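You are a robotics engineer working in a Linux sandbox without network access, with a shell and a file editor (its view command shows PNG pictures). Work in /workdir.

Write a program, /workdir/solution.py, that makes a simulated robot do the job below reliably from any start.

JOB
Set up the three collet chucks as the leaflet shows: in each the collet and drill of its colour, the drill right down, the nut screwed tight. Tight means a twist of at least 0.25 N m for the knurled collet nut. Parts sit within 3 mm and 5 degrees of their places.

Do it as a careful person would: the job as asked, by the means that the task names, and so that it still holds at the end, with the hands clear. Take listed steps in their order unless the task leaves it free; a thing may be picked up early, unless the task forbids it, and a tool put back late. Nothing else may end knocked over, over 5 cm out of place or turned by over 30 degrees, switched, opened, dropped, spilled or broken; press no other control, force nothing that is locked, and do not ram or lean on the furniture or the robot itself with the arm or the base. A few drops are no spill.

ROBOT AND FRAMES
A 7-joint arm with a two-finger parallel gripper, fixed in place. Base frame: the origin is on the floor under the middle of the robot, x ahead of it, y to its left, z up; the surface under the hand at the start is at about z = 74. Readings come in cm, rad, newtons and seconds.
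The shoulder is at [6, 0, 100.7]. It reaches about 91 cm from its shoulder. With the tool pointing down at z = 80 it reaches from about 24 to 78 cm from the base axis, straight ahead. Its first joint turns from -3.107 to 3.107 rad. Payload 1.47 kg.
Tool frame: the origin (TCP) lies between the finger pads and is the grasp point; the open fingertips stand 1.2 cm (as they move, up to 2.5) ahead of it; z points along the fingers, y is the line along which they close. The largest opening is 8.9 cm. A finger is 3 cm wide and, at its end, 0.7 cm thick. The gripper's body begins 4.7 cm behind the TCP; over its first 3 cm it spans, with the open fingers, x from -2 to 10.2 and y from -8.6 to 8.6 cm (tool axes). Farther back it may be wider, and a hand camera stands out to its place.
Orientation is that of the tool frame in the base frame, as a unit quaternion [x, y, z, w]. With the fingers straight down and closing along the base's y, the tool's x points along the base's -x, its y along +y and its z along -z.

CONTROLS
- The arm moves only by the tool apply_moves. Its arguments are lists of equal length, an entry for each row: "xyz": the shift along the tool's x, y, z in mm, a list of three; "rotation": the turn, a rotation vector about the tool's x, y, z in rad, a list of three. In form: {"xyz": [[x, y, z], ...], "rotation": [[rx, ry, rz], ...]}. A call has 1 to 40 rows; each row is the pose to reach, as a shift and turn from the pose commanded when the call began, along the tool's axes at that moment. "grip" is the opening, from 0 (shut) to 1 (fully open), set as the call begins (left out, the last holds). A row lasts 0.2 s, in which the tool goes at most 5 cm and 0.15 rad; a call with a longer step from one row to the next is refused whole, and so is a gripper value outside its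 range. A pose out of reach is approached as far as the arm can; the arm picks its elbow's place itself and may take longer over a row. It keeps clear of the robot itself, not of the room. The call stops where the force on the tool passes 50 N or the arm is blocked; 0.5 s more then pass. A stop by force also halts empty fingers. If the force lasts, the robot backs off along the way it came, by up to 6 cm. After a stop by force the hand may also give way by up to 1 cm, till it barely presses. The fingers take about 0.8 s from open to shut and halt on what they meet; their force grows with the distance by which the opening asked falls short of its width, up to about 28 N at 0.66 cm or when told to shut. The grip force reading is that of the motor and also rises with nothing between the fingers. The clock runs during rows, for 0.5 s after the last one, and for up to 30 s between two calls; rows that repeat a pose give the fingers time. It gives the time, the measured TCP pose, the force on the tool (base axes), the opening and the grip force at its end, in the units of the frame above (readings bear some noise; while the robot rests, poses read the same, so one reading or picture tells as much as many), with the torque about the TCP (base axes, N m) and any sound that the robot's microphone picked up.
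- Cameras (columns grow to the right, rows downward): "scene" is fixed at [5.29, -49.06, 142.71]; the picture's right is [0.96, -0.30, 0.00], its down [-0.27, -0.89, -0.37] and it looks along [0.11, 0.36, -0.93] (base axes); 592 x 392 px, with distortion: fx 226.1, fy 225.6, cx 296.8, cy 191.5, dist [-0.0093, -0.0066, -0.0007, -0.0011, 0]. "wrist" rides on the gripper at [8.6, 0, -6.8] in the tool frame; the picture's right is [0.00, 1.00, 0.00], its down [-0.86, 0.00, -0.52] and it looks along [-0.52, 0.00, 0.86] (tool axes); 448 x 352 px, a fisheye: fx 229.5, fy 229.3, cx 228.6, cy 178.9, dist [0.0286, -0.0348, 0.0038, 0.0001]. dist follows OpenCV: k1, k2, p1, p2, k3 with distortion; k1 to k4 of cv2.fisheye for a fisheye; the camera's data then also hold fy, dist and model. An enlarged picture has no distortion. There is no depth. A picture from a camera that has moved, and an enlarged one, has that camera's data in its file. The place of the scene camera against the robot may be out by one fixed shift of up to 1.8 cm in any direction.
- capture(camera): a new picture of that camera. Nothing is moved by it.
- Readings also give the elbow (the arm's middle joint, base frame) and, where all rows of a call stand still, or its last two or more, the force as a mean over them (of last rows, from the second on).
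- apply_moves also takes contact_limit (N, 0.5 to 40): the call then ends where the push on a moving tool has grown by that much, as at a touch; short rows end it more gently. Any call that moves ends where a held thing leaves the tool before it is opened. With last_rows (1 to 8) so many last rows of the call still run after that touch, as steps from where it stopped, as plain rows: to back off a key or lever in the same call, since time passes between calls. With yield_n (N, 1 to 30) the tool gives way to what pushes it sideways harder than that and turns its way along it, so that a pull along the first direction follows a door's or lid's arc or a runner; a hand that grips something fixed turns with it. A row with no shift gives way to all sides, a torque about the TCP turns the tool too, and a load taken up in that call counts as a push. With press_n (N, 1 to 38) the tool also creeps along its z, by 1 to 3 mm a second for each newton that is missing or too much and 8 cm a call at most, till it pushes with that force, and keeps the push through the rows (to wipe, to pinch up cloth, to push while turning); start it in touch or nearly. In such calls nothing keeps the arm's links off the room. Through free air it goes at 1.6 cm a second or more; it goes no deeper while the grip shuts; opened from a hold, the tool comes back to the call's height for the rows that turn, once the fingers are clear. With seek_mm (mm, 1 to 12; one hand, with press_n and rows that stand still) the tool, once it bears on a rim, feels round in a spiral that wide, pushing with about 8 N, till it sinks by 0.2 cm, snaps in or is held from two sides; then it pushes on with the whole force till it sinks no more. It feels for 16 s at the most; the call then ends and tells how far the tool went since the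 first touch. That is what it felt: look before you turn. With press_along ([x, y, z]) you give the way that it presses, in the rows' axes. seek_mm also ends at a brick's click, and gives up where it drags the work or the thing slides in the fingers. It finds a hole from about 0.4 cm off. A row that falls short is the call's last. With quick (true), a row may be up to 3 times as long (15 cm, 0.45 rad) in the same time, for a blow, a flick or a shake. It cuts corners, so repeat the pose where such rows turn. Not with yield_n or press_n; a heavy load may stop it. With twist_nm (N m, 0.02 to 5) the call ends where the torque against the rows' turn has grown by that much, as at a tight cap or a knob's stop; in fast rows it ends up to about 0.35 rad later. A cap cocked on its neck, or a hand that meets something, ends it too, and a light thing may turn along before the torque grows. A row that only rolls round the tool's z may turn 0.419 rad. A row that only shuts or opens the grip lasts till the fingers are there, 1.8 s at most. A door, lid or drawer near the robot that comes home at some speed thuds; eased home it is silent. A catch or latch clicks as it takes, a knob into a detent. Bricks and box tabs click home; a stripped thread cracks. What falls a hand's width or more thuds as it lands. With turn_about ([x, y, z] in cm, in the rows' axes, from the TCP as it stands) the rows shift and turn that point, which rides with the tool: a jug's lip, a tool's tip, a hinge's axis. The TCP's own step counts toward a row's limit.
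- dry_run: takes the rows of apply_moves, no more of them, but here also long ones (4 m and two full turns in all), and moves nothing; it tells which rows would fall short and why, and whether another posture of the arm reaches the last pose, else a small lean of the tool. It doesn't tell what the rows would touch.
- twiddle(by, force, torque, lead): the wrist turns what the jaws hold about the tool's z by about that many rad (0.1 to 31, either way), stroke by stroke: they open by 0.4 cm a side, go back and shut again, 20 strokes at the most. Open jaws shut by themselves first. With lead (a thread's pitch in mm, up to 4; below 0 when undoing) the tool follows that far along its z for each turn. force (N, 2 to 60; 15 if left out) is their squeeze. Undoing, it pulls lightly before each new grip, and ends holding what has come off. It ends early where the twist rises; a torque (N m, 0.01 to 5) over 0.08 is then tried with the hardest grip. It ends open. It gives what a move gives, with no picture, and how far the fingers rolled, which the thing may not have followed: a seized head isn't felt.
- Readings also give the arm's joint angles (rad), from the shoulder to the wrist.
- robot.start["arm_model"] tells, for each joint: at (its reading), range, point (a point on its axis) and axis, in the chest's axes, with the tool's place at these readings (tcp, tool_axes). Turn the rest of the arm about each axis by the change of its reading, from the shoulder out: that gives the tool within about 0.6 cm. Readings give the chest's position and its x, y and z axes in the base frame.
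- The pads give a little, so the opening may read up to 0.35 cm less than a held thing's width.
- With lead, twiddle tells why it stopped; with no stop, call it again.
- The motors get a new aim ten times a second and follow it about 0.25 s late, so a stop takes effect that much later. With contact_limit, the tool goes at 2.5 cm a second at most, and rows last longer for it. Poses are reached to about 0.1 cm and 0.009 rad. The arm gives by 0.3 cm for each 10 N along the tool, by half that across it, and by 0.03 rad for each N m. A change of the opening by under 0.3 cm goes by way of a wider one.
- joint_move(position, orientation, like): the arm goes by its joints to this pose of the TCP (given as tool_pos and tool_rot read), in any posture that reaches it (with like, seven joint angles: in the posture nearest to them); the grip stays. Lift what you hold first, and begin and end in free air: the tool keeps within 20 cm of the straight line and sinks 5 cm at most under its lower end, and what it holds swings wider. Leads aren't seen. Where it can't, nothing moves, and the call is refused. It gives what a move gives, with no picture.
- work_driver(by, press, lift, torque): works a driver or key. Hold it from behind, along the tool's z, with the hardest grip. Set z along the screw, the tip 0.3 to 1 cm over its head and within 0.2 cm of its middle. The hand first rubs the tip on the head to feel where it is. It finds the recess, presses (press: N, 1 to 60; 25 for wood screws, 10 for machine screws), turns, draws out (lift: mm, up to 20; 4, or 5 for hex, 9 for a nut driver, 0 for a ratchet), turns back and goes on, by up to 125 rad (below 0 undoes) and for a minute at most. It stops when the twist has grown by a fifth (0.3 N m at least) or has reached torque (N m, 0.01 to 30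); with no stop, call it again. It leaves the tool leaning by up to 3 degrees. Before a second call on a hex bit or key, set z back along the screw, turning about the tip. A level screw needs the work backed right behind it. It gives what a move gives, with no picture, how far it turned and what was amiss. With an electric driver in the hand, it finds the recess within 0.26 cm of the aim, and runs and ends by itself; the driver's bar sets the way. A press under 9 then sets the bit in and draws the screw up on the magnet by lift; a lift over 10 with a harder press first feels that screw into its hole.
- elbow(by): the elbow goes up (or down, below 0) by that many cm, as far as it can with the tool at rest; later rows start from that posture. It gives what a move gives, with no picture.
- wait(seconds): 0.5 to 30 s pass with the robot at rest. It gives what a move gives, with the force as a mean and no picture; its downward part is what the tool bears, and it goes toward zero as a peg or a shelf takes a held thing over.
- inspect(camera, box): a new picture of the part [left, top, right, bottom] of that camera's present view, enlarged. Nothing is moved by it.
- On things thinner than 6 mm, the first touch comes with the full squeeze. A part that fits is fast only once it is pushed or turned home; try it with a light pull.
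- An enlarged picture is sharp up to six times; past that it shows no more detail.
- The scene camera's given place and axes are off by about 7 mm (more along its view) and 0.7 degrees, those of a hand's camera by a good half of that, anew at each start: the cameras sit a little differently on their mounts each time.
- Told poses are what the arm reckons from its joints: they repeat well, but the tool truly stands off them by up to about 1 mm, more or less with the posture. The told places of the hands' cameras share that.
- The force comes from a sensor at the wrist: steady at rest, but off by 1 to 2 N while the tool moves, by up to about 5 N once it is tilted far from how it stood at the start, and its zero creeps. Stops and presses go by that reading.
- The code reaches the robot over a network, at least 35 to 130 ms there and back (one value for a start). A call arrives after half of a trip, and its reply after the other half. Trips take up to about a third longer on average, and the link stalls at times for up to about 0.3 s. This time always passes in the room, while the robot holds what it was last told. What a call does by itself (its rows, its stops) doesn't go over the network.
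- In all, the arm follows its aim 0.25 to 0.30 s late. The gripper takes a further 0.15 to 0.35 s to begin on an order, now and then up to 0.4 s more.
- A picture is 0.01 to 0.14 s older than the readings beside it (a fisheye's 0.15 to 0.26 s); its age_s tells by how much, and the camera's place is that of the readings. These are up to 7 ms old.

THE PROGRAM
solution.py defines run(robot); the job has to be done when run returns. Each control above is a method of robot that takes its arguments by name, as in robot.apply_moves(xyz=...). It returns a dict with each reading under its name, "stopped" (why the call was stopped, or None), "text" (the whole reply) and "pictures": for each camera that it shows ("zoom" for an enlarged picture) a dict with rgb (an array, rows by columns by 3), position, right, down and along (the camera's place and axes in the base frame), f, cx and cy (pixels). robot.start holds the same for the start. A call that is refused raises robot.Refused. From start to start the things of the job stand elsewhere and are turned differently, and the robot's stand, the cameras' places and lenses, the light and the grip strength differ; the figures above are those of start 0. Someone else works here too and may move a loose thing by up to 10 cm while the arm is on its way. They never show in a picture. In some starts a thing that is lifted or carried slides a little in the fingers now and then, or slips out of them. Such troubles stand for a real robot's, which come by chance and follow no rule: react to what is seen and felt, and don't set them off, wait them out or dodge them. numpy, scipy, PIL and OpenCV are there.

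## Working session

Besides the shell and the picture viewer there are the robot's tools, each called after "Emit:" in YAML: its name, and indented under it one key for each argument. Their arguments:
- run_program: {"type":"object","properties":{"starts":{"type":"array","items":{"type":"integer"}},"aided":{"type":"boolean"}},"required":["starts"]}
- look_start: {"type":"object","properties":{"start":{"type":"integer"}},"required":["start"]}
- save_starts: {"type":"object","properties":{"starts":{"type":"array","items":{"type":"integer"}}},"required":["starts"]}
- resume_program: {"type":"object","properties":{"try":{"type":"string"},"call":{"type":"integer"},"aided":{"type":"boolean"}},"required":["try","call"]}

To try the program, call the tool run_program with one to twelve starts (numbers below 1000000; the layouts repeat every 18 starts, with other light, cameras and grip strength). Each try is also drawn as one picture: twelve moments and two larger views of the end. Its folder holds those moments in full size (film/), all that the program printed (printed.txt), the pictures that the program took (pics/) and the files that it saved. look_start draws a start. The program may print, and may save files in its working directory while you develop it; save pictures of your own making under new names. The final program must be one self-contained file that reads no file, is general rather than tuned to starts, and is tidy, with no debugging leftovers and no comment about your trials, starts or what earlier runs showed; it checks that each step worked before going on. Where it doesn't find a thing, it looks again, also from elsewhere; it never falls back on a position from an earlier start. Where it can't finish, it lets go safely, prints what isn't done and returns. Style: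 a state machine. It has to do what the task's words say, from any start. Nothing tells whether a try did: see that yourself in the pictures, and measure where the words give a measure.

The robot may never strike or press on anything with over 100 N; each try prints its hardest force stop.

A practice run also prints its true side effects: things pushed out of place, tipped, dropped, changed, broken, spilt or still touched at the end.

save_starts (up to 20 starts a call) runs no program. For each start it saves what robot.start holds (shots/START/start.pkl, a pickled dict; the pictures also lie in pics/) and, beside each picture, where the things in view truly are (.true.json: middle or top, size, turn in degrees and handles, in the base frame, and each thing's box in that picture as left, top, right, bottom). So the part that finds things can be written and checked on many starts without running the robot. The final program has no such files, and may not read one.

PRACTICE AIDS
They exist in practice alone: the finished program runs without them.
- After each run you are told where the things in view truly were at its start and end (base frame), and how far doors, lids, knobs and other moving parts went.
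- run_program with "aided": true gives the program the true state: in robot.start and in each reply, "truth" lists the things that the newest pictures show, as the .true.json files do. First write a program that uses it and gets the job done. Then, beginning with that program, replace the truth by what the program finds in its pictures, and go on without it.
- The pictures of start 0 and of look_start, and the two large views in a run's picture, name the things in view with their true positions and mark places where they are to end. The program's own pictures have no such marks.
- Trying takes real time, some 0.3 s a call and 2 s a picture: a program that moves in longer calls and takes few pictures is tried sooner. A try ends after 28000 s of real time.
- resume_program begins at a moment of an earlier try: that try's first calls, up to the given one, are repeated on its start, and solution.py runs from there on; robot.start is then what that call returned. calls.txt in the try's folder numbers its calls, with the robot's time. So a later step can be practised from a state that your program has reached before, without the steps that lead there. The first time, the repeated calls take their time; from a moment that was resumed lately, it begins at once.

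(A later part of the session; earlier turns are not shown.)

```bash
cd /workdir && sed -n 1,560p final.py
```

```text
"""Sets up three collet chucks: collets in, drills in and right down, nuts on and tight.

Lengths are in mm, angles in rad, forces in N. A pose is a 4 x 4 matrix in the base frame.
Every part is a solid of revolution; its pose has the origin at its foot and z along its axis.
"""
from collections import Counter
from enum import Enum, auto

import cv2
import numpy as np
from scipy import ndimage
from scipy.optimize import least_squares
from scipy.spatial.transform import Rotation

X, Y, Z = np.eye(3)
COLOURS = ("red", "yellow", "blue")
KINDS = ("collet", "drill", "nut")      # in the leaflet's order


class GiveUp(Exception):
    """The job can't be taken any further."""


# ---------------------------------------------------------------- geometry

def norm(v):
    return np.sqrt(np.einsum("...i,...i", v, v))


def unit(v):
    return v / np.maximum(norm(v), 1e-9)[..., None]


def wrap(angle):
    return (angle + np.pi) % (2 * np.pi) - np.pi


def bearing(v):
    return np.arctan2(v[..., 1], v[..., 0])


def heading(angle):
    return np.stack([np.cos(angle), np.sin(angle), np.zeros_like(angle, float)], -1)


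def times(amount, v):
    return np.asarray(amount, float)[..., None] * v


def grid(*values):
    """All combinations of the values, as one flat array for each argument."""
    return [g.ravel().astype(float) for g in np.meshgrid(*values, indexing="ij")]


def turn(rotvec):
    rotvec = np.asarray(rotvec, float)
    return Rotation.from_rotvec(rotvec.reshape(-1, 3)).as_matrix().reshape(rotvec.shape + (3,))


def turn_vector(axes):
    return Rotation.from_matrix(axes.reshape(-1, 3, 3)).as_rotvec().reshape(axes.shape[:-1])


def angle_between(frame, other):
    return np.arccos(np.clip(((frame[..., :3, :3] * other[..., :3, :3]).sum((-1, -2)) - 1) / 2, -1, 1))


def pose(axes, origin):
    origin = np.asarray(origin, float)
    out = np.zeros(np.broadcast_shapes(axes.shape[:-2], origin.shape[:-1]) + (4, 4))
    out[..., :3, :3], out[..., :3, 3], out[..., 3, 3] = axes, origin, 1
    return out


def origin(frame):
    return frame[..., :3, 3]


def axis(frame, i=2):
    return frame[..., :3, i]


def shifted(frame, shift):
    return pose(frame[..., :3, :3], origin(frame) + shift)


def swung(frame, angle, centre):
    """The frame turned about the vertical through centre."""
    spin = turn(times(angle, Z))
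    return pose(spin, centre - spin @ centre) @ frame


def carry(frame, points):
    """Points (n, 3) given in the frame or frames, in the base frame."""
    return points @ np.swapaxes(frame[..., :3, :3], -1, -2) + frame[..., None, :3, 3]


def local(frame, points):
    """Points of the base frame, in one frame."""
    return (points - origin(frame)) @ frame[:3, :3]


def lean(direction):
    """The shortest rotation vector that takes straight up to the direction."""
    across = np.cross(Z, direction) + 1e-8 * X
    return times(np.arctan2(norm(across), direction[..., 2]), unit(across))


def standing(foot, direction=Z):
    return pose(turn(lean(direction)), foot)


def hand_axes(yaw, tilt=0.0):
    """Fingers down and the camera toward yaw; tilt swings the fingers that way and the camera up."""
    return turn(times(yaw, Z)) @ np.diag([1.0, -1.0, -1.0]) @ turn(times(tilt, Y))


def to_coords(hand):
    """Hand poses as x, y, z, lean about x and y, and yaw from the outward direction.

    Paths are straight in these, so the wrist never turns through its stop."""
    swing = lean(-axis(hand))
    yaw = bearing(np.einsum("...ji,...j->...i", turn(swing), axis(hand, 0)))
    return np.concatenate([origin(hand), swing[..., :2], wrap(yaw - bearing(origin(hand)))[..., None]], -1)


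def from_coords(c):
    swing = times(c[..., 3], X) + times(c[..., 4], Y)
    return pose(turn(swing) @ hand_axes(c[..., 5] + bearing(c)), c[..., :3])


def path_through(corners, pace, turn_pace, dwell=False):
    """Poses along the corners (corners, ..., 4, 4) after the first, at most pace and turn_pace apart."""
    coords = to_coords(np.array(corners))
    coords[..., 5] = np.unwrap(coords[..., 5], discont=5.9, axis=0)
    rows = []
    for a, b in zip(coords, coords[1:]):
        fine = from_coords(np.linspace(a, b, 7))
        turns = norm(turn_vector(np.swapaxes(fine[1:, ..., :3, :3], -1, -2) @ fine[:-1, ..., :3, :3]))
        count = int(max(norm((b - a)[..., :3]).max() / pace, 6 * turns.max() / turn_pace)) + 1
        rows.append(np.linspace(a, b, count + 1)[0 if dwell and rows else 1:])
    return from_coords(np.concatenate(rows))


# ---------------------------------------------------------------- the arm

class Chain:
    """Kinematics of the arm, for many postures at once."""

    def __init__(self, start):
        model = start["arm_model"]
        chest = pose(np.array(start["chest axes"]).T, np.array(start["chest position"]) * 10)
        self.at = np.array(model["at"])
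        self.low, self.high = np.array(model["range"]).T
        self.points = carry(chest, np.array(model["point"]) * 10)
        self.axes = unit(np.array(model["axis"]) @ chest[:3, :3].T)
        self.tool = chest @ pose(np.array(model["tool_axes"]).T, np.array(model["tcp"]) * 10)
        self.skews = [np.cross(np.eye(3), a) for a in self.axes]
        self.shoulder = self.points[1]
        bent = self.at + times(np.linspace(self.low[3], self.high[3], 100) - self.at[3], np.eye(7)[3])
        spans = norm(self.forward(bent)[1][:, 5] - self.shoulder)
        self.span, self.low[3] = spans.max(), bent[spans.argmax(), 3] + 0.15
        self.wrist = local(self.tool, self.points[5])
        self.upper_arm = norm(np.cross(self.points[3] - self.shoulder, self.axes[3]))
        typical = np.array([[0, 0.3, 0, 1.9, 0, 0.7, 0]])
        self.straight = self.bend(self.forward(typical)[0][0]) - typical[0, 5]

    def slack(self, hands):
        """How far the arm is from full stretch at each hand pose."""
        shoulder = np.einsum("...ij,...i->...j", hands[..., :3, :3], self.shoulder - origin(hands))
        return self.span - np.hypot(norm(shoulder[..., :2]) - norm(self.wrist[:2]), shoulder[..., 2] - self.wrist[2])

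    def bend(self, hands):
        """The angle between the forearm and the hand at each pose, with the elbow up.

        The links are cranked, so the wrist's axes are in line at the angle self.straight."""
        wrist = origin(hands) + self.wrist[2] * axis(hands) - self.shoulder
        forearm, apart = self.span - self.upper_arm, norm(wrist)
        dip = np.arccos(np.clip((apart ** 2 + forearm ** 2 - self.upper_arm ** 2) / (2 * apart * forearm), -1, 1))
        rise = np.arcsin(wrist[..., 2] / apart) - dip
        along = times(np.cos(rise), heading(bearing(wrist))) + times(np.sin(rise), Z)
        return np.arccos(np.clip((along * axis(hands)).sum(-1), -1, 1))

    def forward(self, joints):
        """Tool poses, and a point and the direction of every joint's axis."""
        count = len(joints)
        axes, shift = np.tile(np.eye(3), (count, 1, 1)), np.zeros((count, 3))
        points, directions = np.empty((2, count, 7, 3))
        angle = (joints - self.at)[:, :, None, None]
        for i, skew in enumerate(self.skews):
            points[:, i], directions[:, i] = axes @ self.points[i] + shift, axes @ self.axes[i]
            axes = axes @ (np.eye(3) + np.sin(angle[:, i]) * skew + (1 - np.cos(angle[:, i])) * (skew @ skew))
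            shift = points[:, i] - axes @ self.points[i]
        return pose(axes, shift) @ self.tool, points, directions

    def reach(self, joints, goals, steps=3, weights=1.0):
        """Least joint motion toward the goals: the joints, the miss in mm and the joints' places."""
        for step in range(steps + 1):
            tool, points, directions = self.forward(joints)
            twist = turn_vector(goals[:, :3, :3] @ np.swapaxes(tool[:, :3, :3], 1, 2))
            miss = np.hstack([origin(goals) - origin(tool), 300 * twist])
            if step == steps:
                return joints, norm(miss), points
            rates = np.concatenate([np.cross(directions, origin(tool)[:, None] - points), 300 * directions], 2)
            used = times(weights, rates)
            pull = np.linalg.solve(np.swapaxes(rates, 1, 2) @ used + 25 * np.eye(6), miss[..., None])
            change = (used @ pull)[..., 0]
            change /= np.maximum(1, np.abs(change).max(1, keepdims=True) / 0.4)
            joints = np.clip(joints + change, self.low + 0.08, self.high - 0.08)

    def upright(self, hand):
        """The posture for a downward hand with the elbow straight above the arm's line."""
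        seed = [bearing(origin(hand) - self.shoulder), 0, 0, 1.6, 0, 1.5, -to_coords(hand)[5]]
        return self.reach(np.array([seed]), hand[None], 25, [1, 1, 0, 1, 1, 1, 1])[0][0]


# ---------------------------------------------------------------- the hand's shape

FULL_OPENING = 88.9
PAD_HALF_WIDTH = 15.0
PAD_LENGTH = 37.0


def fingertip(opening):
    """How far the fingertips stand ahead of the TCP; they swing on 55 mm links."""
    return np.sqrt(55.0 ** 2 - (opening / 2 - 9) ** 2) - 30.1


def beads(start, end, radius, xs=(0,)):
    """Rows (x, y, z, radius) of spheres along a line, repeated at the offsets xs."""
    start, end = np.array(start, float), np.array(end, float)
    line = np.linspace(start, end, int(np.ceil(norm(end - start) / (1.4 * radius))) + 1)
    return np.vstack([np.c_[line + x * X, np.full(len(line), radius)] for x in xs])


def hand_spheres(opening):
    """The hand in tool axes, as rows of x, y, z, radius and the extra room that the sphere is given."""
    pad, tip = opening / 2, fingertip(opening)
    root, joint = np.array([0, 35, -90.9]), np.array([0, pad + 26, tip - 61])
    knuckle = root + 0.85 * turn(-0.52 * X) @ (joint - root)
    inner = joint + [0, -15, 15]
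    ends = np.vstack([
        beads([-13, pad + 2, tip - 2], [13, pad + 2, tip - 2], 2.4),
        beads([-13, pad + 5, tip - 2], [13, pad + 5, tip - 2], 2.4),
        beads([0, pad + 3.8, tip - 7], [0, pad + 4.5, tip - 18], 4.2, (-11, -4, 4, 11)),
        beads([0, pad + 6, tip - 25], [0, pad + 7, tip - 33], 6.5, (-9, 0, 9))])
    links = np.vstack([
        beads(inner + [0, 0, 5], joint, 8.5, (-8, 8)),
        beads(inner, [0, 20, -75.9], 8.5, (-10, 10)),
        beads(joint, knuckle, 8.5, (-6, 6)),
        beads(knuckle, root, 10, (-5, 5))])
    body = np.vstack([
        beads([0, -17, -50], [0, 17, -50], 4.2, (-17, 17, 23)),
        beads([22, -14, -58], [22, 14, -58], 8),
        beads([0, -34, -55], [0, 34, -55], 10, (-11, 11)),
        beads([0, -36, -72], [0, 36, -72], 14, (-11, 11)),
        beads([0, -36, -92], [0, 36, -92], 18, (-11, 11)),
        beads([0, -26, -112], [0, 26, -112], 25, (-10, 10)),
        beads([0, -48, -138], [0, 48, -138], 18),
        beads([0, 0, -145], [0, 0, -260], 46),
        beads([-46, -7, -93], [-46, 7, -93], 18),
        beads([-45, -7, -112], [-45, 7, -112], 17),
        beads([40, 0, -125], [75, 0, -98], 13),
        beads([91, -5, -80], [91, 5, -80], 22)])
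    mirror = [1, -1, 1, 1]
    groups = (np.vstack([ends, ends * mirror]), 0.0), (np.vstack([links, links * mirror, body]), 3.0)
    return np.vstack([np.c_[g, np.full(len(g), room)] for g, room in groups])


# ---------------------------------------------------------------- pictures

EDGE_DIRECTIONS = 12

PAINTS = {
    "red": lambda light, green, warm: ramp(warm, 0.35, 0.65) * ramp(green, -0.19, -0.32),
    "yellow": lambda light, green, warm: ramp(warm, 0.6, 1.0) * ramp(green, 0.06, 0.18),
    "blue": lambda light, green, warm: ramp(warm, -0.2, -0.35) * ramp(warm + 1.5 * green, -0.68, -0.9),
    "wood": lambda light, green, warm: ramp(warm, 0.28, 0.45) * ramp(abs(green + 0.1), 0.2, 0.1),
    "bench": lambda light, green, warm: (ramp(abs(green), 0.1, 0.05) * ramp(abs(warm), 0.33, 0.2)
                                         * ramp(light, -1.2, -0.9)),
    "clutter": lambda *tones: 1 - PAINTS["bench"](*tones),
    "paper": lambda light, green, warm: ramp(green, -0.06, -0.1) * ramp(light, -0.2, 0.05) * ramp(warm, 0.45, 0.3),
    "plate": lambda light, green, warm: ramp(green, -0.06, -0.12) * ramp(light, 0.1, -0.15) * ramp(warm, 0.05, -0.1),
    "dark": lambda light, green, warm: (np.maximum(ramp(green, -0.06, -0.12), ramp(light, -0.9, -1.2))
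                                        * ramp(light, 0.1, -0.2) * ramp(abs(warm), 0.65, 0.45)),
    "black": lambda light, green, warm: ramp(light, -1.35, -1.7),
}


def ramp(value, zero, one):
    return np.clip((value - zero) / (one - zero), 0, 1)


def blur(image, sigma):
    return cv2.GaussianBlur(image, (0, 0), sigma)


def sample(image, pixels):
    """The image's values at any array of pixels; zero outside it."""
    flat = pixels.reshape(-1, 2).astype(np.float32)
    block = np.pad(flat, ((0, 256 - len(flat) % 256), (0, 0))).reshape(-1, 256, 2)
    values = cv2.remap(image, block, None, cv2.INTER_LINEAR).reshape((-1,) + image.shape[2:])
    return values[:len(flat)].reshape(pixels.shape[:-1] + image.shape[2:])


class View:
    """A picture with its camera. mount is the camera's true pose in its told one."""

    def __init__(self, picture, hand, opening, mount=np.eye(4), tone=None):
        self.rgb = picture["rgb"].astype(np.float32)
        self.size = np.array(self.rgb.shape[1::-1])
        self.focal = np.array([picture["f"], picture.get("fy", picture["f"])])
        self.centre = np.array([picture["cx"], picture["cy"]])
        self.dist = picture.get("dist")
        self.fisheye = picture.get("model") == "fisheye"
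        axes = np.array([picture["right"], picture["down"], picture["along"]]).T
        self.told = pose(axes, np.array(picture["position"]) * 10)
        self.pose = self.told @ mount
        self.hand, self.opening = hand, opening
        self.cache = {}
        self.tone = self.bench_tone() if tone is None else tone

    def remount(self, mount):
        self.pose, self.cache = self.told @ mount, {}

    def ride(self):
        """Makes this a view in the tool's frame."""
        self.pose, self.hand, self.cache = np.linalg.inv(self.hand) @ self.pose, np.eye(4), {}

    def lens(self, points):
        """Pixels of points given in the camera's axes."""
        if self.fisheye:
            reach = np.maximum(norm(points[..., :2]), 1e-9)
            angle = np.minimum(np.arctan2(reach, points[..., 2]), 1.6)
            flat = times(angle * np.polyval([*self.dist[::-1], 1], angle ** 2) / reach, points[..., :2])
        else:
            flat = points[..., :2] / np.maximum(points[..., 2:], 1e-3)
            if self.dist is not None:
                square = np.minimum(norm(flat) ** 2, 3)
                flat = times(1 + square * (self.dist[0] + square * self.dist[1]), flat)
        return flat * self.focal.astype(flat.dtype) + self.centre.astype(flat.dtype)

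    def project(self, points):
        return self.lens(local(self.pose, points))

    def rays(self, pixels):
        flat = (pixels - self.centre) / self.focal
        angles = np.linspace(0, 1.5, 400)
        reach = (self.lens(times(np.sin(angles), X) + times(np.cos(angles), Z))[:, 0] - self.centre[0]) / self.focal[0]
        angle = np.interp(norm(flat), reach, angles)
        return np.concatenate([times(np.sin(angle), unit(flat)), np.cos(angle)[..., None]], -1) @ self.pose[:3, :3].T

    def on_level(self, pixels, height):
        rays, eye = self.rays(pixels), origin(self.pose)
        return eye + times((height - eye[2]) / np.minimum(rays[..., 2], -1e-3), rays)

    def scale(self, point):
        """Pixels per mm at the point."""
        across = turn(lean(unit(point - origin(self.pose))))[:, :2].T
        return np.sqrt(abs(np.linalg.det(self.project(point + across) - self.project(point)))) + 1e-6

    def ray_grid(self):
        """The rays of every fourth pixel."""
        if "rays" not in self.cache:
            self.cache["rays"] = self.rays(np.dstack(np.meshgrid(*[np.arange(1.5, n, 4) for n in self.size])))
        return self.cache["rays"]

    def full_size(self, coarse):
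        return cv2.resize(coarse.astype(np.float32), tuple(self.size))

    def open_pixels(self):
        """1 where the picture shows the room, 0 where it shows the hand or the rim of the lens."""
        if "open" not in self.cache:
            clear = self.ray_grid() @ axis(self.pose) > np.cos(1.02)
            spheres = hand_spheres(self.opening)
            toward = carry(self.hand, spheres[:, :3]) - origin(self.pose)
            apart = norm(toward) > spheres[:, 3] + 35
            edge = norm(toward) ** 2 - (spheres[:, 3] + 0.02 * norm(toward)) ** 2
            clear &= (self.ray_grid() @ toward[apart].T < np.sqrt(edge[apart])).all(-1)
            self.cache["open"] = self.full_size(clear)
        return self.cache["open"]

    def shows(self, points):
        return sample(self.open_pixels(), self.project(points)) > 0.9

    def cover(self, solids, grow=0.0):
        """The share of each pixel that the solids take up."""
        keys = [(solid.corners.tobytes(), grow) for solid in solids]
        for key, solid in zip(keys, solids):
            if key not in self.cache:
                self.cache[key] = solid.meets(origin(self.pose), self.ray_grid(), grow)
        return self.full_size(np.any([self.cache[key] for key in keys], 0))

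    def edge_distances(self):
        """Pixels to the nearest edge, one map for each direction of edge, stacked from top to bottom."""
        if "edges" not in self.cache:
            level = blur(np.sqrt(self.rgb + 10), 0.9)
            gx, gy = cv2.Sobel(level, -1, 1, 0), cv2.Sobel(level, -1, 0, 1)
            xx, yy, xy = (gx * gx).sum(2), (gy * gy).sum(2), (gx * gy).sum(2)
            strength, normal = np.sqrt(xx + yy), 0.5 * np.arctan2(blur(2 * xy, 1.0), blur(xx - yy, 1.0))
            pixels = np.dstack(np.meshgrid(*[np.arange(n) for n in self.size]))
            step = heading(normal)[..., :2]
            crest = (strength >= sample(strength, pixels + step)) & (strength >= sample(strength, pixels - step))
            crest &= strength > max(3.0 * np.percentile(strength, 35), 1.0)
            maps = []
            for k in range(EDGE_DIRECTIONS):
                along = np.abs(np.cos(normal - k * np.pi / EDGE_DIRECTIONS)) < 0.3
                maps.append(cv2.distanceTransform((~(crest & along)).astype(np.uint8), cv2.DIST_L2, 5))
            nearest = np.minimum(np.vstack(maps), 100)
            self.cache["edges"] = np.dstack([nearest, np.tile(self.open_pixels(), (EDGE_DIRECTIONS, 1))])
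        return self.cache["edges"]

    def edge_match(self, pixels, tangents, slack):
        """How well an edge runs along each tangent (0 to 1), and whether the picture shows that pixel."""
        layer = np.round(bearing(tangents) * (EDGE_DIRECTIONS / np.pi)) % EDGE_DIRECTIONS
        inside = (pixels[..., 1] > 0) & (pixels[..., 1] < self.size[1] - 1)
        stacked = np.stack([pixels[..., 0], pixels[..., 1] + layer * int(self.size[1])], -1)
        found = sample(self.edge_distances(), stacked)
        return 1 / (1 + (found[..., 0] / slack) ** 2), found[..., 1] * inside

    def tones(self):
        """Brightness, greenness and warmth of every pixel, on a log scale."""
        r, g, b = np.moveaxis(np.log(blur(self.rgb, 0.8) + 8), 2, 0)
        return np.dstack([(r + g + b) / 3, g - (r + b) / 2, r - b])

    def bench_tone(self):
        """The tones of the green bench top, against which all of this camera's colours are judged."""
        tones = blur(self.tones(), 2.0)[self.open_pixels() > 0.9]
        greenest = np.percentile(tones[:, 1], 94)
        return np.median(tones[np.abs(tones[:, 1] - greenest) < 0.04], 0)

    def paint(self, name, hidden=()):
        """How much each pixel looks like the named surface (0 to 1), beside whether it shows what is sought.

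        Pixels that show the hand or one of the hidden solids don't."""
        if name not in self.cache:
            share = PAINTS[name](*np.moveaxis(self.tones() - self.tone, 2, 0))
            self.cache[name] = np.dstack([share * self.open_pixels(), self.open_pixels()]).astype(np.float32)
        return self.cache[name] * (self.cover(hidden, 2.0) < 0.2)[..., None] if hidden else self.cache[name]
# ---------------------------------------------------------------- driving the robot

class Arm:
    """Moves the hand through poses of the base frame and keeps the latest readings."""

    SCATTER = np.diag([0.45] * 3 + [0.003] * 3) ** 2

    def __init__(self, robot):
        self.robot, self.chain = robot, Chain(robot.start)
        self.read(robot.start)
        self.aim, self.doubt, self.shut = self.hand, self.SCATTER, False

    def read(self, reply):
        self.hand = pose(Rotation.from_quat(reply["tool_rot"]).as_matrix(), np.array(reply["tool_pos"]) * 10)
        self.joints, self.opening = np.array(reply["joint angles"]), reply["width"] * 10
        self.force, self.torque = np.array(reply["contact_force"]), np.array(reply["torque"])
        self.stopped, self.settled = reply["stopped"], False

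    def settle(self):
        if not self.settled:
            self.read(self.robot.wait(seconds=0.5))
            self.settled = True

    def follow(self, poses, opening=None, bound=False, **options):
        """Runs the poses as rows. True if none of them was stopped.

        bound tells that something may hold the hand off its path."""
        if opening is not None:
            options["grip"], self.shut = min(opening / FULL_OPENING, 1.0), opening == 0
        for first in range(0, len(poses), 40):
            batch = np.array(poses[first:first + 40])
            rows = np.linalg.inv(self.aim) @ batch
            self.read(self.robot.apply_moves(xyz=origin(rows).tolist(),
                                             rotation=turn_vector(rows[:, :3, :3]).tolist(), **options))
            self.reckon(batch[-1], bool(self.stopped) or "press_n" in options, bound)
            if self.stopped:
                return False
        return True

    def reckon(self, asked, diverted, bound=False):
        """Rows count from the commanded pose, which is never told: it is filtered from readings in free air."""
        if diverted or norm(origin(asked) - origin(self.hand)) > 8:
            self.aim, self.doubt = self.hand, 4 * self.SCATTER
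            return
        lever = np.eye(6)
        lever[:3, 3:] = np.cross(np.eye(3), origin(asked) - origin(self.aim)).T
        doubt = lever @ self.doubt @ lever.T + 0.02 * self.SCATTER
        gain = np.zeros((6, 6)) if bound else doubt @ np.linalg.inv(doubt + self.SCATTER)
        miss = np.r_[origin(self.hand) - origin(asked), turn_vector(self.hand[:3, :3] @ asked[:3, :3].T)]
        shift, twist = (gain @ miss).reshape(2, 3)
        self.aim, self.doubt = pose(turn(twist) @ asked[:3, :3], origin(asked) + shift), doubt - gain @ doubt

    def move(self, *corners, pace=45.0, **options):
        return self.follow(path_through([self.aim, *corners], pace, 0.14, dwell=True), **options)

    def feel(self, *corners, force=5.0):
        """Moves slowly, as far as a touch. True if nothing was touched."""
        return self.follow(path_through([self.aim, *corners], 4.5, 0.1), bound=True, contact_limit=force)

    def grip(self, opening):
        return self.follow([self.aim], opening, bound=True)

    def gripping(self):
        return self.shut and self.opening > 3

    def unwind(self, hand):
        """Goes to a pose in free air by the joints, ending with the elbow up. False if that is refused."""
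        try:
            self.read(self.robot.joint_move(position=(origin(hand) / 10).tolist(),
                                            orientation=Rotation.from_matrix(hand[:3, :3]).as_quat().tolist(),
                                            like=self.chain.upright(hand).tolist()))
        except self.robot.Refused:
            return False
        self.doubt = 0.1 * self.SCATTER
        self.reckon(hand, bool(self.stopped))
        return not self.stopped


class Eyes:
    """The two cameras."""

    def __init__(self, robot, arm):
        self.robot, self.arm = robot, arm
        self.mount, self.tone = np.eye(4), None
        self.lens = self.wide()
        self.on_hand = np.linalg.inv(arm.hand) @ self.lens.told

    def overview(self):
        return View(self.robot.capture(camera="scene")["pictures"]["scene"], self.arm.hand, self.arm.opening)

    def wide(self):
        self.arm.settle()
        return self.from_hand(self.robot.capture(camera="wrist")["pictures"]["wrist"])

    def camera(self, hands):
        return hands @ self.on_hand @ self.mount

    def close_up(self, points, margin=12.0):
        """An enlarged picture of the points and of margin mm round them."""
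        self.arm.settle()
        around = (np.atleast_2d(points)[:, None] + margin * np.vstack([np.eye(3), -np.eye(3)])).reshape(-1, 3)
        pixels = np.clip(self.lens.lens(local(self.camera(self.arm.hand), around)), 0, self.lens.size)
        half = np.clip(np.ptp(pixels, axis=0) / 2, 38, 130)
        middle = np.clip((pixels.min(0) + pixels.max(0)) / 2, half, self.lens.size - half)
        box = [int(edge) for edge in (*(middle - half), *(middle + half))]
        return self.from_hand(self.robot.inspect(camera="wrist", box=box)["pictures"]["zoom"])

    def from_hand(self, picture):
        return View(picture, self.arm.hand, self.arm.opening, self.mount, self.tone)


# ---------------------------------------------------------------- the parts and how they look

RING = np.linspace(-np.pi, np.pi, 24, endpoint=False)
END_FOR_END = np.array([1, 1, 1, -1, -1, -1])


class Shape:
    """A solid of revolution.

    outline: corners (radius, height, how plainly the corner shows as a circle), from the foot to the top.
```

```bash
cd /workdir && sed -n 561,1100p final.py
```

```text
    patches: (radius, height, radius, height, paint, gain per mm2 where it shows, gain where it doesn't).
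    anchor: the height of the point by which it is sought. sides: the heights between which it can be gripped.
    """

    def __init__(self, outline, patches, anchor, sides=None):
        corners = np.array(outline, float)
        self.radius, self.height = corners[:, 0].max(), corners[:, 1].max()
        self.anchor, self.sides = anchor, sides
        normals = self.normals(corners[:-1], corners[1:])
        self.rings = np.c_[corners, np.vstack([normals[:1], normals]), np.vstack([normals, normals[-1:]])]
        self.rings = self.rings[corners[:, 2] > 0].astype(np.float32)
        self.flanks = np.vstack([self.strips(a, b, 4.0) for a, b, n in zip(corners, corners[1:], normals) if n[0] > 0])
        self.patches = [(self.strips(np.array(p[:2]), np.array(p[2:4]), min(1.6 / max(map(abs, p[5:])), 9)), *p[4:])
                        for p in patches]

    @staticmethod
    def normals(start, end):
        return unit(np.stack([np.maximum(end[..., 1] - start[..., 1], 0), start[..., 0] - end[..., 0]], -1))

    def strips(self, start, end, width):
        """A face cut into strips: rows of radius, height, normal and the strip's extent."""
        count = int(np.ceil(norm(end[:2] - start[:2]) / width))
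        step = (end[:2] - start[:2]) / count
        return np.array([[*(start[:2] + (i + 0.5) * step), *self.normals(start, end), *step] for i in range(count)],
                        np.float32)

    def evidence(self, view, anchors, axes, slack, above):
        """For each placing: the length of outline in view, how much of it shows, and each patch's two areas."""
        up = (axes @ view.pose[:3, :3]).astype(np.float32)
        foot = local(view.pose, anchors).astype(np.float32) - self.anchor * up
        high = -(foot * up).sum(1)
        near = -foot - high[:, None] * up
        out, high = np.maximum(norm(near), 1e-3)[:, None, None], high[:, None, None]
        basis = np.stack([unit(near), np.cross(up, unit(near)), up], 1)[:, None]
        scale = float(view.scale(anchors.mean(0)))
        cos, sin = np.cos(RING, dtype=np.float32), np.sin(RING, dtype=np.float32)

        def pixels(r, h, cos, sin):
            return view.lens(np.stack(np.broadcast_arrays(r * cos, r * sin, h), -1) @ basis + foot[:, None, None])

        def facing(r, h, outward, upward, cos):
            return outward * (out * cos - r) + upward * (high - h)

        r, h, weight, *normals = self.rings.T[:, :, None]
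        ring = pixels(r, h, cos, sin)
        seen = np.maximum(facing(r, h, *normals[:2], cos), facing(r, h, *normals[2:], cos)) > 0
        lines = [(ring, (np.roll(ring, 1, 2) - np.roll(ring, -1, 2)) / 2, weight * seen * (h > above))]
        r, h, outward, upward, dr, dh = self.flanks.T[:, :, None]
        limb = np.clip((r - upward * (high - h) / outward) / out, -1, 1)
        aside = np.sqrt(1 - limb ** 2) * np.array([-1, 1], np.float32)
        low, top = pixels(r - dr / 2, h - dh / 2, limb, aside), pixels(r + dr / 2, h + dh / 2, limb, aside)
        lines.append(((low + top) / 2, top - low, (np.abs(limb) < 1) * (h > above)))
        length = matched = 0
        for points, tangents, weight in lines:
            match, shown = view.edge_match(points, tangents, max(slack * scale, 1.2))
            weight = weight * shown * norm(tangents) / scale
            length, matched = length + weight.sum((1, 2)), matched + (weight * match).sum((1, 2))
        areas = []
        for strips, paint, _, _ in self.patches:
            r, h, outward, upward, dr, dh = strips.T[:, :, None]
            slant = np.maximum(facing(r, h, outward, upward, cos[::2]), 0) / np.hypot(out, high - h)
            area = slant * (h > above) * np.hypot(dr, dh) * r * (4 * np.pi / len(RING))
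            found = sample(view.paint(paint), pixels(r, h, cos[::2], sin[::2]))
            areas.append((area[..., None] * found).sum((1, 2)))
        return length, matched, areas

    def score(self, views, placings, slack=0.5, above=-np.inf):
        """How well the views bear out each placing: a row of the anchor's place and the axis."""
        total = 0
        for view in views:
            length, matched, areas = self.evidence(view, placings[:, :3], unit(placings[:, 3:]), slack, above)
            total = total + matched - 0.3 * length
            for area, (_, _, present, absent) in zip(areas, self.patches):
                total = total + present * area[:, 0] + absent * (area[:, 1] - area[:, 0])
        return total

    def shares(self, views, frame, above=-np.inf):
        """How much of the outline, and how much of the first patch's paint, shows at this pose."""
        placing = self.placing(frame)[None]
        found = [self.evidence(view, placing[:, :3], placing[:, 3:], 0.8, above) for view in views]
        painted, area = sum(f[2][0][0] for f in found) if self.patches else (0, 0)
        return sum(f[1][0] for f in found) / (sum(f[0][0] for f in found) + 10), (painted + 7) / (area + 7)

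    def quality(self, views, frame, above=-np.inf):
        outline, paint = self.shares(views, frame, above)
        return outline * ramp(paint, 0.1, 0.35)

    def spheres(self):
        """Rows of x, y, z and radius that fill the solid roughly."""
        size = min(self.radius, 6.0)
        angle, height = grid(RING[::2] if self.radius > size else [0],
                             np.linspace(0.7 * size, self.height - 0.7 * size, int(self.height / size)))
        return np.c_[(self.radius - size) * heading(angle) + times(height, Z), np.full(len(angle), size)]

    def placing(self, frame):
        return np.concatenate([origin(frame) + self.anchor * axis(frame), axis(frame)], -1)

    def frame(self, placing):
        return standing(placing[..., :3] - self.anchor * unit(placing[..., 3:]), unit(placing[..., 3:]))

    def fit(self, views, placings, spreads, above=-np.inf, pull=0.0, rounds=9):
        """Refines each placing within its spread; pull is the price of straying by one spread."""
        placings = np.atleast_2d(placings)
        spreads = np.broadcast_to(spreads, placings.shape) + 1e-4
        coarse = max(spreads[:, :3].max() / 2, 0.5)

        def score(trials, progress):
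            strayed = (((trials - placings[:, None]) / spreads[:, None]) ** 2).sum(2)
            slack = coarse * (0.5 / coarse) ** min(1.4 * progress, 1)
            return self.score(views, trials.reshape(-1, 6), slack, above).reshape(strayed.shape) - pull * strayed

        best, scores = climb(score, placings, spreads, rounds)
        return self.frame(best), scores


def climb(score, starts, spreads, rounds=9, count=50):
    """Cross-entropy search from each start. Gives the best trial of each and its score."""
    rng = np.random.default_rng(0)
    mean = best = np.array(starts, float)
    spreads = np.broadcast_to(spreads, mean.shape)
    variance = spreads[:, :, None] ** 2 * np.eye(mean.shape[1])
    for step in range(rounds):
        noise = rng.normal(size=(len(mean), count, mean.shape[1]))
        trials = mean[:, None] + noise @ np.swapaxes(np.linalg.cholesky(variance), 1, 2)
        trials[:, 0], trials[:, 1] = mean, best
        scores = score(trials, step / (rounds - 1))
        elite = np.take_along_axis(trials, np.argsort(-scores)[:, :count // 7, None], 1)
        offsets = elite - (mean + elite.mean(1))[:, None] / 2
        variance = 0.25 * variance + 0.75 * np.swapaxes(offsets, 1, 2) @ offsets / elite.shape[1]
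        mean, best = elite.mean(1), elite[:, 0]
    return best, scores.max(1)


def collet_shape(colour, bore):
    r = bore / 2 + 0.15
    outline = [(r, 0, 1), (10.5, 0, 0.3), (13, 5, 0.2), (13, 26.3, 1), (13, 36, 1), (10.5, 41, 0.7),
               (r + 1.15, 41, 0.5), (r, 39.5, 1)]
    patches = [(13, 26.3, 13, 36, colour, 0.4, -0.4), (13, 12, 13, 24, colour, -0.15, 0)]
    return Shape(outline, patches, 31.0, (5, 36))


def drill_shape(colour, diameter, length):
    r = diameter / 2
    outline = [(0, 0, 0), (r - 1.2, 0, 0.5), (r, 1.2, 0.5), (r, 44, 1), (r, 52, 1), (r, length - 0.6 * r, 0.5),
               (0, length, 0)]
    patches = [(r + 0.3, 44, r + 0.3, 52, colour, 0.8, -0.8), (r, 30, r, 42, colour, -0.5, 0),
               (r, 54, r, 66, colour, -0.5, 0), (0.8 * r, 0, 0.8 * r, length, "bench", -0.04, 0.02)]
    return Shape(outline, patches, 48.0, (2, length - 0.6 * r))


NUT = Shape([(18.5, 0, 1), (22.8, 0, 1), (23, 25, 0.7), (19.8, 29, 0.7), (7.3, 29, 2)],
            [(22, 1, 22, 27, "dark", 0.03, -0.08), (19, 29, 9, 29, "dark", 0.03, -0.08),
             (9, 0, 19, 0, "dark", 0.03, -0.08), (17, 29, 9, 29, "black", -0.1, 0),
             (9, 0, 17, 0, "black", 0.04, -0.06)],
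            14.5, (1, 25))
CHUCK = Shape([(17.8, -12.6, 0.5), (17.8, -1.6, 1), (16.6, 0, 1), (14.2, 0, 1), (13.2, -1.8, 1)], [], 0.0)

DRILL_SIZES = {"red": (8, 94), "yellow": (10, 106), "blue": (12, 116)}
BENCH_HEIGHT = 740.0
COLLET_HEIGHT = 41.0
RIM_HEIGHT = 96.3           # of a chuck's rim over the bench
CHUCK_PITCH = 77.5
SEAT_DEPTH = 24.0           # from the rim down to the floor on which collet and drill stand
NUT_START = 2.7             # from the rim down to the foot of a nut that lies on the thread
NUT_END = 7.4               # the same for a nut that bears on the collet
THREAD_LEAD = 1.5 / (2 * np.pi)
NUT_TRAVEL = (NUT_END - NUT_START) / THREAD_LEAD
STROKE_STEP = 0.1           # between the poses of a stroke that turns a nut
STAND_HEIGHT = 32.0
STAND_FLOOR = 6.0           # of the stand's holes over the bench


# ---------------------------------------------------------------- the bench and what stands on it

class Solid:
    """A box, or a cylinder along its z, about the frame's origin. room is the extra distance kept from it."""

    def __init__(self, frame, half, is_round=False, room=0.0):
        self.frame, self.half, self.is_round, self.room = frame, np.array(half, float), is_round, room
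        x, y, z = grid([-1, 1], [-1, 1], [-1, 1])
        if is_round:
            angle, z = grid(RING[::2], [-1, 1])
            x, y = np.cos(angle), np.sin(angle)
        self.corners = carry(frame, np.c_[x, y, z] * self.half)

    def distance(self, points):
        beyond = np.abs(local(self.frame, points))
        if self.is_round:
            beyond = np.stack([norm(beyond[..., :2]), beyond[..., 2]], -1)
        beyond -= self.half[-beyond.shape[-1]:]
        return norm(np.maximum(beyond, 0)) + np.minimum(beyond.max(-1), 0)

    def meets(self, point, rays, grow=0.0):
        """Which of the rays from the point run into the solid."""
        start, along = local(self.frame, point), rays @ self.frame[:3, :3] + 1e-9
        middle, half = -start / along, (self.half + grow) / np.abs(along)
        enter, leave = np.maximum((middle - half).max(-1), 0), (middle + half).min(-1)
        if not self.is_round:
            return enter < leave
        flat = along[..., :2]
        nearest = np.clip(-(flat @ start[:2]) / norm(flat) ** 2, enter, leave)
        return (enter < leave) & (norm(start[:2] + times(nearest, flat)) < self.half[0] + grow)


def block(frame, half_length, half_width, low, high, is_round=False, room=0.0):
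    return Solid(shifted(frame, axis(frame) * (low + high) / 2), [half_length, half_width, (high - low) / 2],
                 is_round, room)


def drum(frame, radius, low, high, room=0.0):
    return block(frame, radius, radius, low, high, True, room)


def clearance(solids, centres, radii, enough=25.0):
    """The least gap between the solids and each set of spheres (sets, spheres, 3), up to enough."""
    points = centres.reshape(-1, 3)
    radii = np.broadcast_to(radii, centres.shape[:-1]).ravel()
    low, high = (points.T - radii).astype(np.float32), (points.T + radii).astype(np.float32)
    gaps = np.full(len(points), enough)
    for solid in solids:
        least, most = solid.corners.min(0) - enough - solid.room, solid.corners.max(0) + enough + solid.room
        near = np.flatnonzero(low[2] < most[2])
        for i in (0, 1):
            near = near[(low[i, near] < most[i]) & (high[i, near] > least[i])]
        gaps[near] = np.minimum(gaps[near], solid.distance(points[near]) - radii[near] - solid.room)
    return gaps.reshape(centres.shape[:-1]).min(-1)


def sheet(xs, ys, zs):
    return np.stack(grid(xs, ys, zs), 1)


def border(half_length, half_width):
    return np.vstack([sheet(np.linspace(-half_length, half_length, 9), [-half_width, half_width], [0]),
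                      sheet([-half_length, half_length], np.linspace(-half_width, half_width, 7), [0])])


LEAFLET_SLOPE = turn(1.035 * X)
LEAFLET_HALF_WIDTH, LEAFLET_LENGTH, LEAFLET_FOOT = 211.0, 304.0, 185.0

# Points on and round each large thing, with the paint that they should show; x runs along it, y to its back.
PLATE_MARKS = [(np.vstack([sheet(np.linspace(-112, 112, 9), [-35, 35], [42]),
                           sheet([-140, -128, 128, 140], np.linspace(-40, 40, 5), [6])]), "plate"),
               (sheet([-100, -55, -22, 22, 55, 100], [-15, 15], [60]), "dark"),
               (border(153, 53), "bench"), (border(175, 75), "bench")]
STAND_MARKS = [(sheet([-82, -70, -28, 28, 70, 82], [-27, -14, 14, 27], [2, 30]), "wood"),
               (np.vstack([border(90, 35), border(110, 55)]), "bench")]
LEAFLET_MARKS = [(sheet(np.linspace(-206, 206, 9), [4, 12], [0]) @ LEAFLET_SLOPE.T, "paper"),
                 (sheet([-206, 206], np.linspace(10, 290, 9), [0]) @ LEAFLET_SLOPE.T, "paper"),
                 (sheet(np.linspace(-206, 206, 9), [-5, -14], [0]), "bench"),
                 (sheet([-219, 219], np.linspace(0, 120, 7), [0]) @ LEAFLET_SLOPE.T, "bench")]


def find_fixture(marks, views, centre, reach, hidden=()):
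    """The frame in which the marks suit the views best, within reach of centre, and how well (0 to 1)."""
    paints = {name: [view.paint(name, hidden) for view in views] for name in {"bench", *(name for _, name in marks)}}

    def frames(places):
        return pose(turn(times(places[..., 2], Z)), centre + times(places[..., 0], X) + times(places[..., 1], Y))

    def share(points, paint):
        found = sum(sample(image, view.project(points)) for view, image in zip(views, paints[paint]))
        return (found[..., 0] + 0.06) / (found[..., 1] + 0.2)

    def score(places, _=None):
        placed = frames(places)
        return np.prod([share(carry(placed, points), paint).mean(-1) for points, paint in marks], 0) ** (1 / len(marks))

    steps = np.arange(-reach, reach, 14)
    spots = sheet(steps, steps, [0])
    inner = share(centre + spots[:, None] + sheet([-22, 0, 22], [-22, 0, 22], [15]), marks[0][1]).mean(1)
    outer = share(centre + spots[:, None] + 110 * heading(RING[::2]), "bench").mean(1)
    edge = share(centre + spots + 10 * Z, marks[0][1])
    spots = spots[np.argsort(-np.minimum(inner, 0.6) * np.minimum(outer, 0.55) * (1 + edge))[:400]]
    places = (spots[:, None] + times(RING, Z)).reshape(-1, 3)
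    best, scores = climb(score, places[np.argsort(-score(places))[:8]], [10, 10, 0.1])
    return frames(best[scores.argmax()]), scores.max()


def find_bench(views, plate):
    """The green top on which the plate is bolted square, as a solid that the fingertips may graze."""
    steps = np.arange(-900, 900, 4.0)
    spots = sheet(steps, steps, [0]).reshape(len(steps), len(steps), 3)
    found = sum(sample(view.paint("bench"), view.project(carry(plate, spots))) for view in views)
    labels, _ = ndimage.label(ndimage.binary_opening(found[..., 0] > 0.7 * found[..., 1] + 0.1, iterations=5))
    nearby = labels[norm(spots) < 250]
    if not nearby.any():
        return None
    top = labels == np.bincount(nearby[nearby > 0]).argmax()
    (left, right), (front, back) = [steps[top.sum(i) > 0.15 * top.sum(i).max()][[0, -1]] for i in (1, 0)]
    middle = plate @ standing([(left + right) / 2, (front + back) / 2, 0])
    return block(middle, (right - left) / 2 + 2, (back - front) / 2 + 2, -40, 0, room=-2.9)


def rims_of(plate):
    return carry(plate, sheet([-CHUCK_PITCH, 0, CHUCK_PITCH], [0], [RIM_HEIGHT]))


def upright(points):
    return np.concatenate([points, np.broadcast_to(Z, points.shape)], -1)


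def sight_rims(view, plate, reach):
    """The chucks whose rims the view shows plainly, as pairs of the chuck's number and the rim's place."""
    def rims(shifts):
        return rims_of(shifted(swung(plate, shifts[..., 3], origin(plate)), shifts[..., :3]))

    def score(shifts, progress):
        found = CHUCK.score([view], upright(rims(shifts)).reshape(-1, 6), 2.0 * 0.25 ** progress)
        return found.reshape(shifts.shape[:-1] + (3,)).sum(-1)

    steps = np.arange(-reach, reach + 1, 3)
    shifts = np.stack(grid(steps, steps, [0], np.linspace(-1, 1, 5) * reach / 250), 1)
    best, scores = climb(score, shifts[np.argsort(-score(shifts, 0))[:4]], [2, 2, 4, 0.02], 11)
    sights = []
    for number, rim in enumerate(rims(best[scores.argmax()])):
        frame = CHUCK.fit([view], upright(rim), [0.5, 0.5, 0.5, 0, 0, 0], pull=0.5, rounds=6)[0][0]
        if view.shows(rim) and CHUCK.quality([view], frame) > 0.45:
            sights.append((number, origin(frame)))
    return sights


def calibrate(sightings, plate):
    """The hand camera's mount and the plate's frame that best explain (view, chuck's number, place) sightings.

    Also gives the typical miss in mm."""
    told = np.array([view.told for view, _, _ in sightings])
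    seen = np.array([local(view.pose, place) for view, _, place in sightings])
    numbers = [number for _, number, _ in sightings]

    def unpack(x):
        return pose(turn(x[3:6] / 500), x[:3]), shifted(swung(plate, x[9] / 100, origin(plate)), x[6:9])

    def misses(x):
        mount, frame = unpack(x)
        cameras = told @ mount
        expected = np.einsum("nij,ni->nj", cameras[:, :3, :3], rims_of(frame)[numbers] - origin(cameras))
        return times(norm(seen), unit(expected) - unit(seen))

    fit = least_squares(lambda x: np.r_[misses(x).ravel(), x[:6] / 15, x[6:] / 100], np.zeros(10),
                        loss="soft_l1", f_scale=0.5)
    return *unpack(fit.x), np.median(norm(misses(fit.x)))


def right_way_round(shape, views, frame):
    """The drill's frame with the tip upward if it stands, else on the rougher, fluted side of its band."""
    flipped = shape.frame(shape.placing(frame) * END_FOR_END)
    if abs(frame[2, 2]) > 0.8:
        return frame if frame[2, 2] > 0 else flipped
    roughness = np.zeros(2)
    for view in views:
        across = unit(np.cross(axis(frame), origin(frame) - origin(view.pose))) * shape.radius
        spots = (origin(frame) + times(shape.anchor + np.outer([-1, 1], np.arange(9, 38, 1.5)), axis(frame))[:, None]
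                 + times([[-0.6], [-0.3], [0], [0.3], [0.6]], across))
        if view.shows(spots).all():
            levels = sample(blur(np.log(view.rgb.mean(2) + 15), 0.8), view.project(spots))
            roughness += np.abs(np.diff(levels)).mean((1, 2))
    return flipped if roughness[0] > 1.25 * roughness[1] else frame


def sight_in_hand(shape, view, expected):
    """The pose of a gripped part in the tool's frame; it may have slid or swivelled between the pads."""
    spreads = np.outer([1, 4], [1, 0, 1, 0.015, 0, 0.015]) + [0, 0.3, 0, 0, 0.003, 0]
    frames, scores = shape.fit([view], np.tile(shape.placing(expected), (2, 1)), spreads, pull=1.0)
    return frames[int(scores[1] > scores[0] + 0.1 * abs(scores[0]))]


class Part:
    def __init__(self, kind, colour, shape):
        self.kind, self.colour, self.shape = kind, colour, shape
        self.frame = None       # None while its place is unknown
        self.chuck = None       # the chuck in which it sits
        self.vouched = False    # seen in its place just after a look that didn't show it well

    def __str__(self):
        return f"{self.colour} {self.kind}" if self.colour else self.kind

    def solid(self):
        """A drill in a chuck is known so well that the hand's links may pass it more closely."""
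        room = -2.5 if self.chuck and self.kind == "drill" else 0.0
        return drum(self.frame, self.shape.radius, 0, self.shape.height, room)

    def middle(self):
        return origin(self.frame) + axis(self.frame) * self.shape.height / 2


class Chuck:
    def __init__(self, colour, rim):
        self.colour, self.rim = colour, rim
        self.parts = {}
        self.turned, self.tight = 0.0, False
        self.attempts = Counter()
        self.fault = None       # why it is left unfinished

    def seat(self, kind):
        """Where the foot of such a part comes to rest."""
        return self.rim - Z * (NUT_START if kind == "nut" else SEAT_DEPTH)

    def mouth(self):
        """The highest point of the chuck and of what is in it."""
        return self.rim + Z * max([0] + [part.shape.height - SEAT_DEPTH for part in self.parts.values()])

    def on_thread(self, stroke):
        """The poses of a stroke, raised so that they follow the nut on down its thread."""
        left = NUT_TRAVEL - self.turned - STROKE_STEP * np.arange(len(stroke))
        return shifted(stroke, times(np.clip(left, 0, NUT_TRAVEL) * THREAD_LEAD, Z))

    def wants(self, part):
        return self.to_do()[:1] == [part.kind] and part.colour in (None, self.colour)

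    def run_down(self):
        return self.turned > 0.8 * NUT_TRAVEL

    def to_do(self):
        return [kind for kind in KINDS if kind not in self.parts] + ([] if self.tight else ["tightening"])


class Cell:
    """What is known of the bench and the things on it."""

    GOOD_FIT = 0.5
    SURE_FIT = {"collet": 0.7, "drill": 0.6, "nut": 0.75}

    def __init__(self, plate, shoulder):
        self.shoulder = shoulder
        self.set_plate(plate)
        self.bench = self.stand = self.leaflet = None
        self.chucks = []
        self.parts = [Part("collet", c, collet_shape(c, DRILL_SIZES[c][0])) for c in COLOURS]
        self.parts += [Part("drill", c, drill_shape(c, *DRILL_SIZES[c])) for c in COLOURS]
        self.parts += [Part("nut", None, NUT) for _ in COLOURS]

    def set_plate(self, plate):
        """The plate's y is made to point away from the robot."""
        outward = axis(plate, 1) @ (origin(plate) - self.shoulder) > 0
        self.plate = plate if outward else swung(plate, np.pi, origin(plate))

    @property
    def level(self):
        return self.plate[2, 3]

    def spot(self, along, back, height):
        return carry(self.plate, np.array([[along, back, height]]))[0]

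    def loose(self):
        return [part for part in self.parts if part.chuck is None]

    def missing(self):
        return [part for part in self.parts if part.frame is None]

    def take_stock(self):
        """Books each part that sits right down in a chuck that wants it; that far down, it can't be off centre."""
        for part in self.loose():
            for chuck in self.chucks:
                if (part.frame is not None and chuck.wants(part) and part.frame[2, 2] > 0.998
                        and norm((origin(part.frame) - chuck.seat(part.kind)) * [0.4, 0.4, 1]) < 2.8):
                    chuck.parts[part.kind], part.chuck, part.frame = part, chuck, standing(chuck.seat(part.kind))

    def plate_solids(self):
        solids = [block(self.plate, *step) for step in ((146, 46, 0, 9), (140, 36, 9, 14), (118, 41, 0, 46))]
        for rim in rims_of(self.plate):
            solids += [drum(standing(rim), 31.5, -52, -33), drum(standing(rim), 17.8, -34, 0)]
        return solids

    def stand_solids(self):
        return [] if self.stand is None else [block(self.stand, 90, 32, 0, STAND_HEIGHT + 1, room=1)]

    def leaflet_solids(self):
        if self.leaflet is None:
            return []
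        face = self.leaflet @ pose(LEAFLET_SLOPE, LEAFLET_SLOPE @ Y * LEAFLET_LENGTH / 2)
        foot = self.leaflet @ standing(Y * LEAFLET_FOOT / 2)
        return [block(face, LEAFLET_HALF_WIDTH, LEAFLET_LENGTH / 2, -8, 0, room=7),
                block(foot, LEAFLET_HALF_WIDTH + 4, LEAFLET_FOOT / 2, 0, 4)]

    def walls(self):
        """A wall is taken to stand behind the bench and at each of its ends."""
        frame, (length, width, _) = self.bench.frame, self.bench.half
        sides = (axis(frame, 0), length), (-axis(frame, 0), length), (axis(frame, 1), width)
        return [block(pose(turn(bearing(outward) * Z), origin(frame) + outward * (half + 200)), 200, 1500, 0, 1500,
                      room=5) for outward, half in sides]

    def part_solids(self, without=None):
        return [part.solid() for part in self.parts if part.frame is not None and part is not without]

    def things(self, without=None):
        return self.plate_solids() + self.stand_solids() + self.leaflet_solids() + self.part_solids(without)

    def solids(self, without=None):
        return [self.bench, *self.walls(), *self.things(without)]

    def map_furniture(self, views):
        """Finds the bench's edges, the leaflet and the drill stand. True if all are known."""
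        self.bench = find_bench(views, self.plate) or self.bench
        leaflet, fit = find_fixture(LEAFLET_MARKS, views, origin(self.plate), 550, self.plate_solids())
        self.leaflet = leaflet if fit > 0.6 else self.leaflet
        self.find_stand(views, origin(self.plate), 600)
        return all(thing is not None for thing in (self.bench, self.leaflet, self.stand))

    def find_stand(self, views, centre, reach):
        stand, fit = find_fixture(STAND_MARKS, views, centre, reach, self.plate_solids())
        self.stand = stand if fit > 0.6 else self.stand

    def labels(self):
        """Points on the label below each chuck."""
        spots = sheet(np.arange(-26, 27, 4), [-40], [17, 24, 31])
        return carry(self.plate, spots + times([[-CHUCK_PITCH], [0], [CHUCK_PITCH]], X))

    def read_labels(self, views):
        """Gives each chuck the colour of its label. True if there is one of each."""
        shares = [sum(sample(view.paint(colour), view.project(self.labels()))[..., 0].mean(1) for view in views)
                  for colour in COLOURS]
        self.chucks = [Chuck(COLOURS[i], rim) for i, rim in zip(np.argmax(shares, 0), rims_of(self.plate))]
        return len({chuck.colour for chuck in self.chucks}) == len(COLOURS)

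    def in_sight(self, eyes, target, without=None):
        """Whether nothing known, other than what is right at the target, stands between each of the eyes and it."""
        return ~np.any([solid.meets(target, unit(eyes - target)) for solid in self.things(without)
                        if solid.distance(target) > 1], 0)

    def chuck_at(self, point):
        return next((chuck for chuck in self.chucks if norm((chuck.rim - point)[:2]) < 12), None)

    def floor(self, part, point):
        """The height at which the part's foot would rest if it stood upright at the point."""
        if self.chuck_at(point):
            return self.chuck_at(point).seat(part.kind)[2]
        if any(stand.distance(point * [1, 1, 0] + (self.level + 10) * Z) < 0 for stand in self.stand_solids()):
            return self.level + (STAND_FLOOR if part.kind == "drill" else STAND_HEIGHT)
        return self.level

    def fit_part(self, part, views, point):
        """The pose of the part that suits the views best with its anchor near the point, and its quality.

        Poses in which it stands or lies flat are preferred to ones in which it leans on something."""
        shape, floor = part.shape, self.floor(part, point)
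        level = heading(np.linspace(0, 2 * np.pi, 36, endpoint=False))
        sway = 0.02 if part.kind == "drill" else 0
        families = [([Z], [floor + shape.anchor], [2, 2, 0, sway, sway, 0]),
                    (level, [self.level + shape.radius], [2, 2, 0, 0.08, 0.08, 0]),
```

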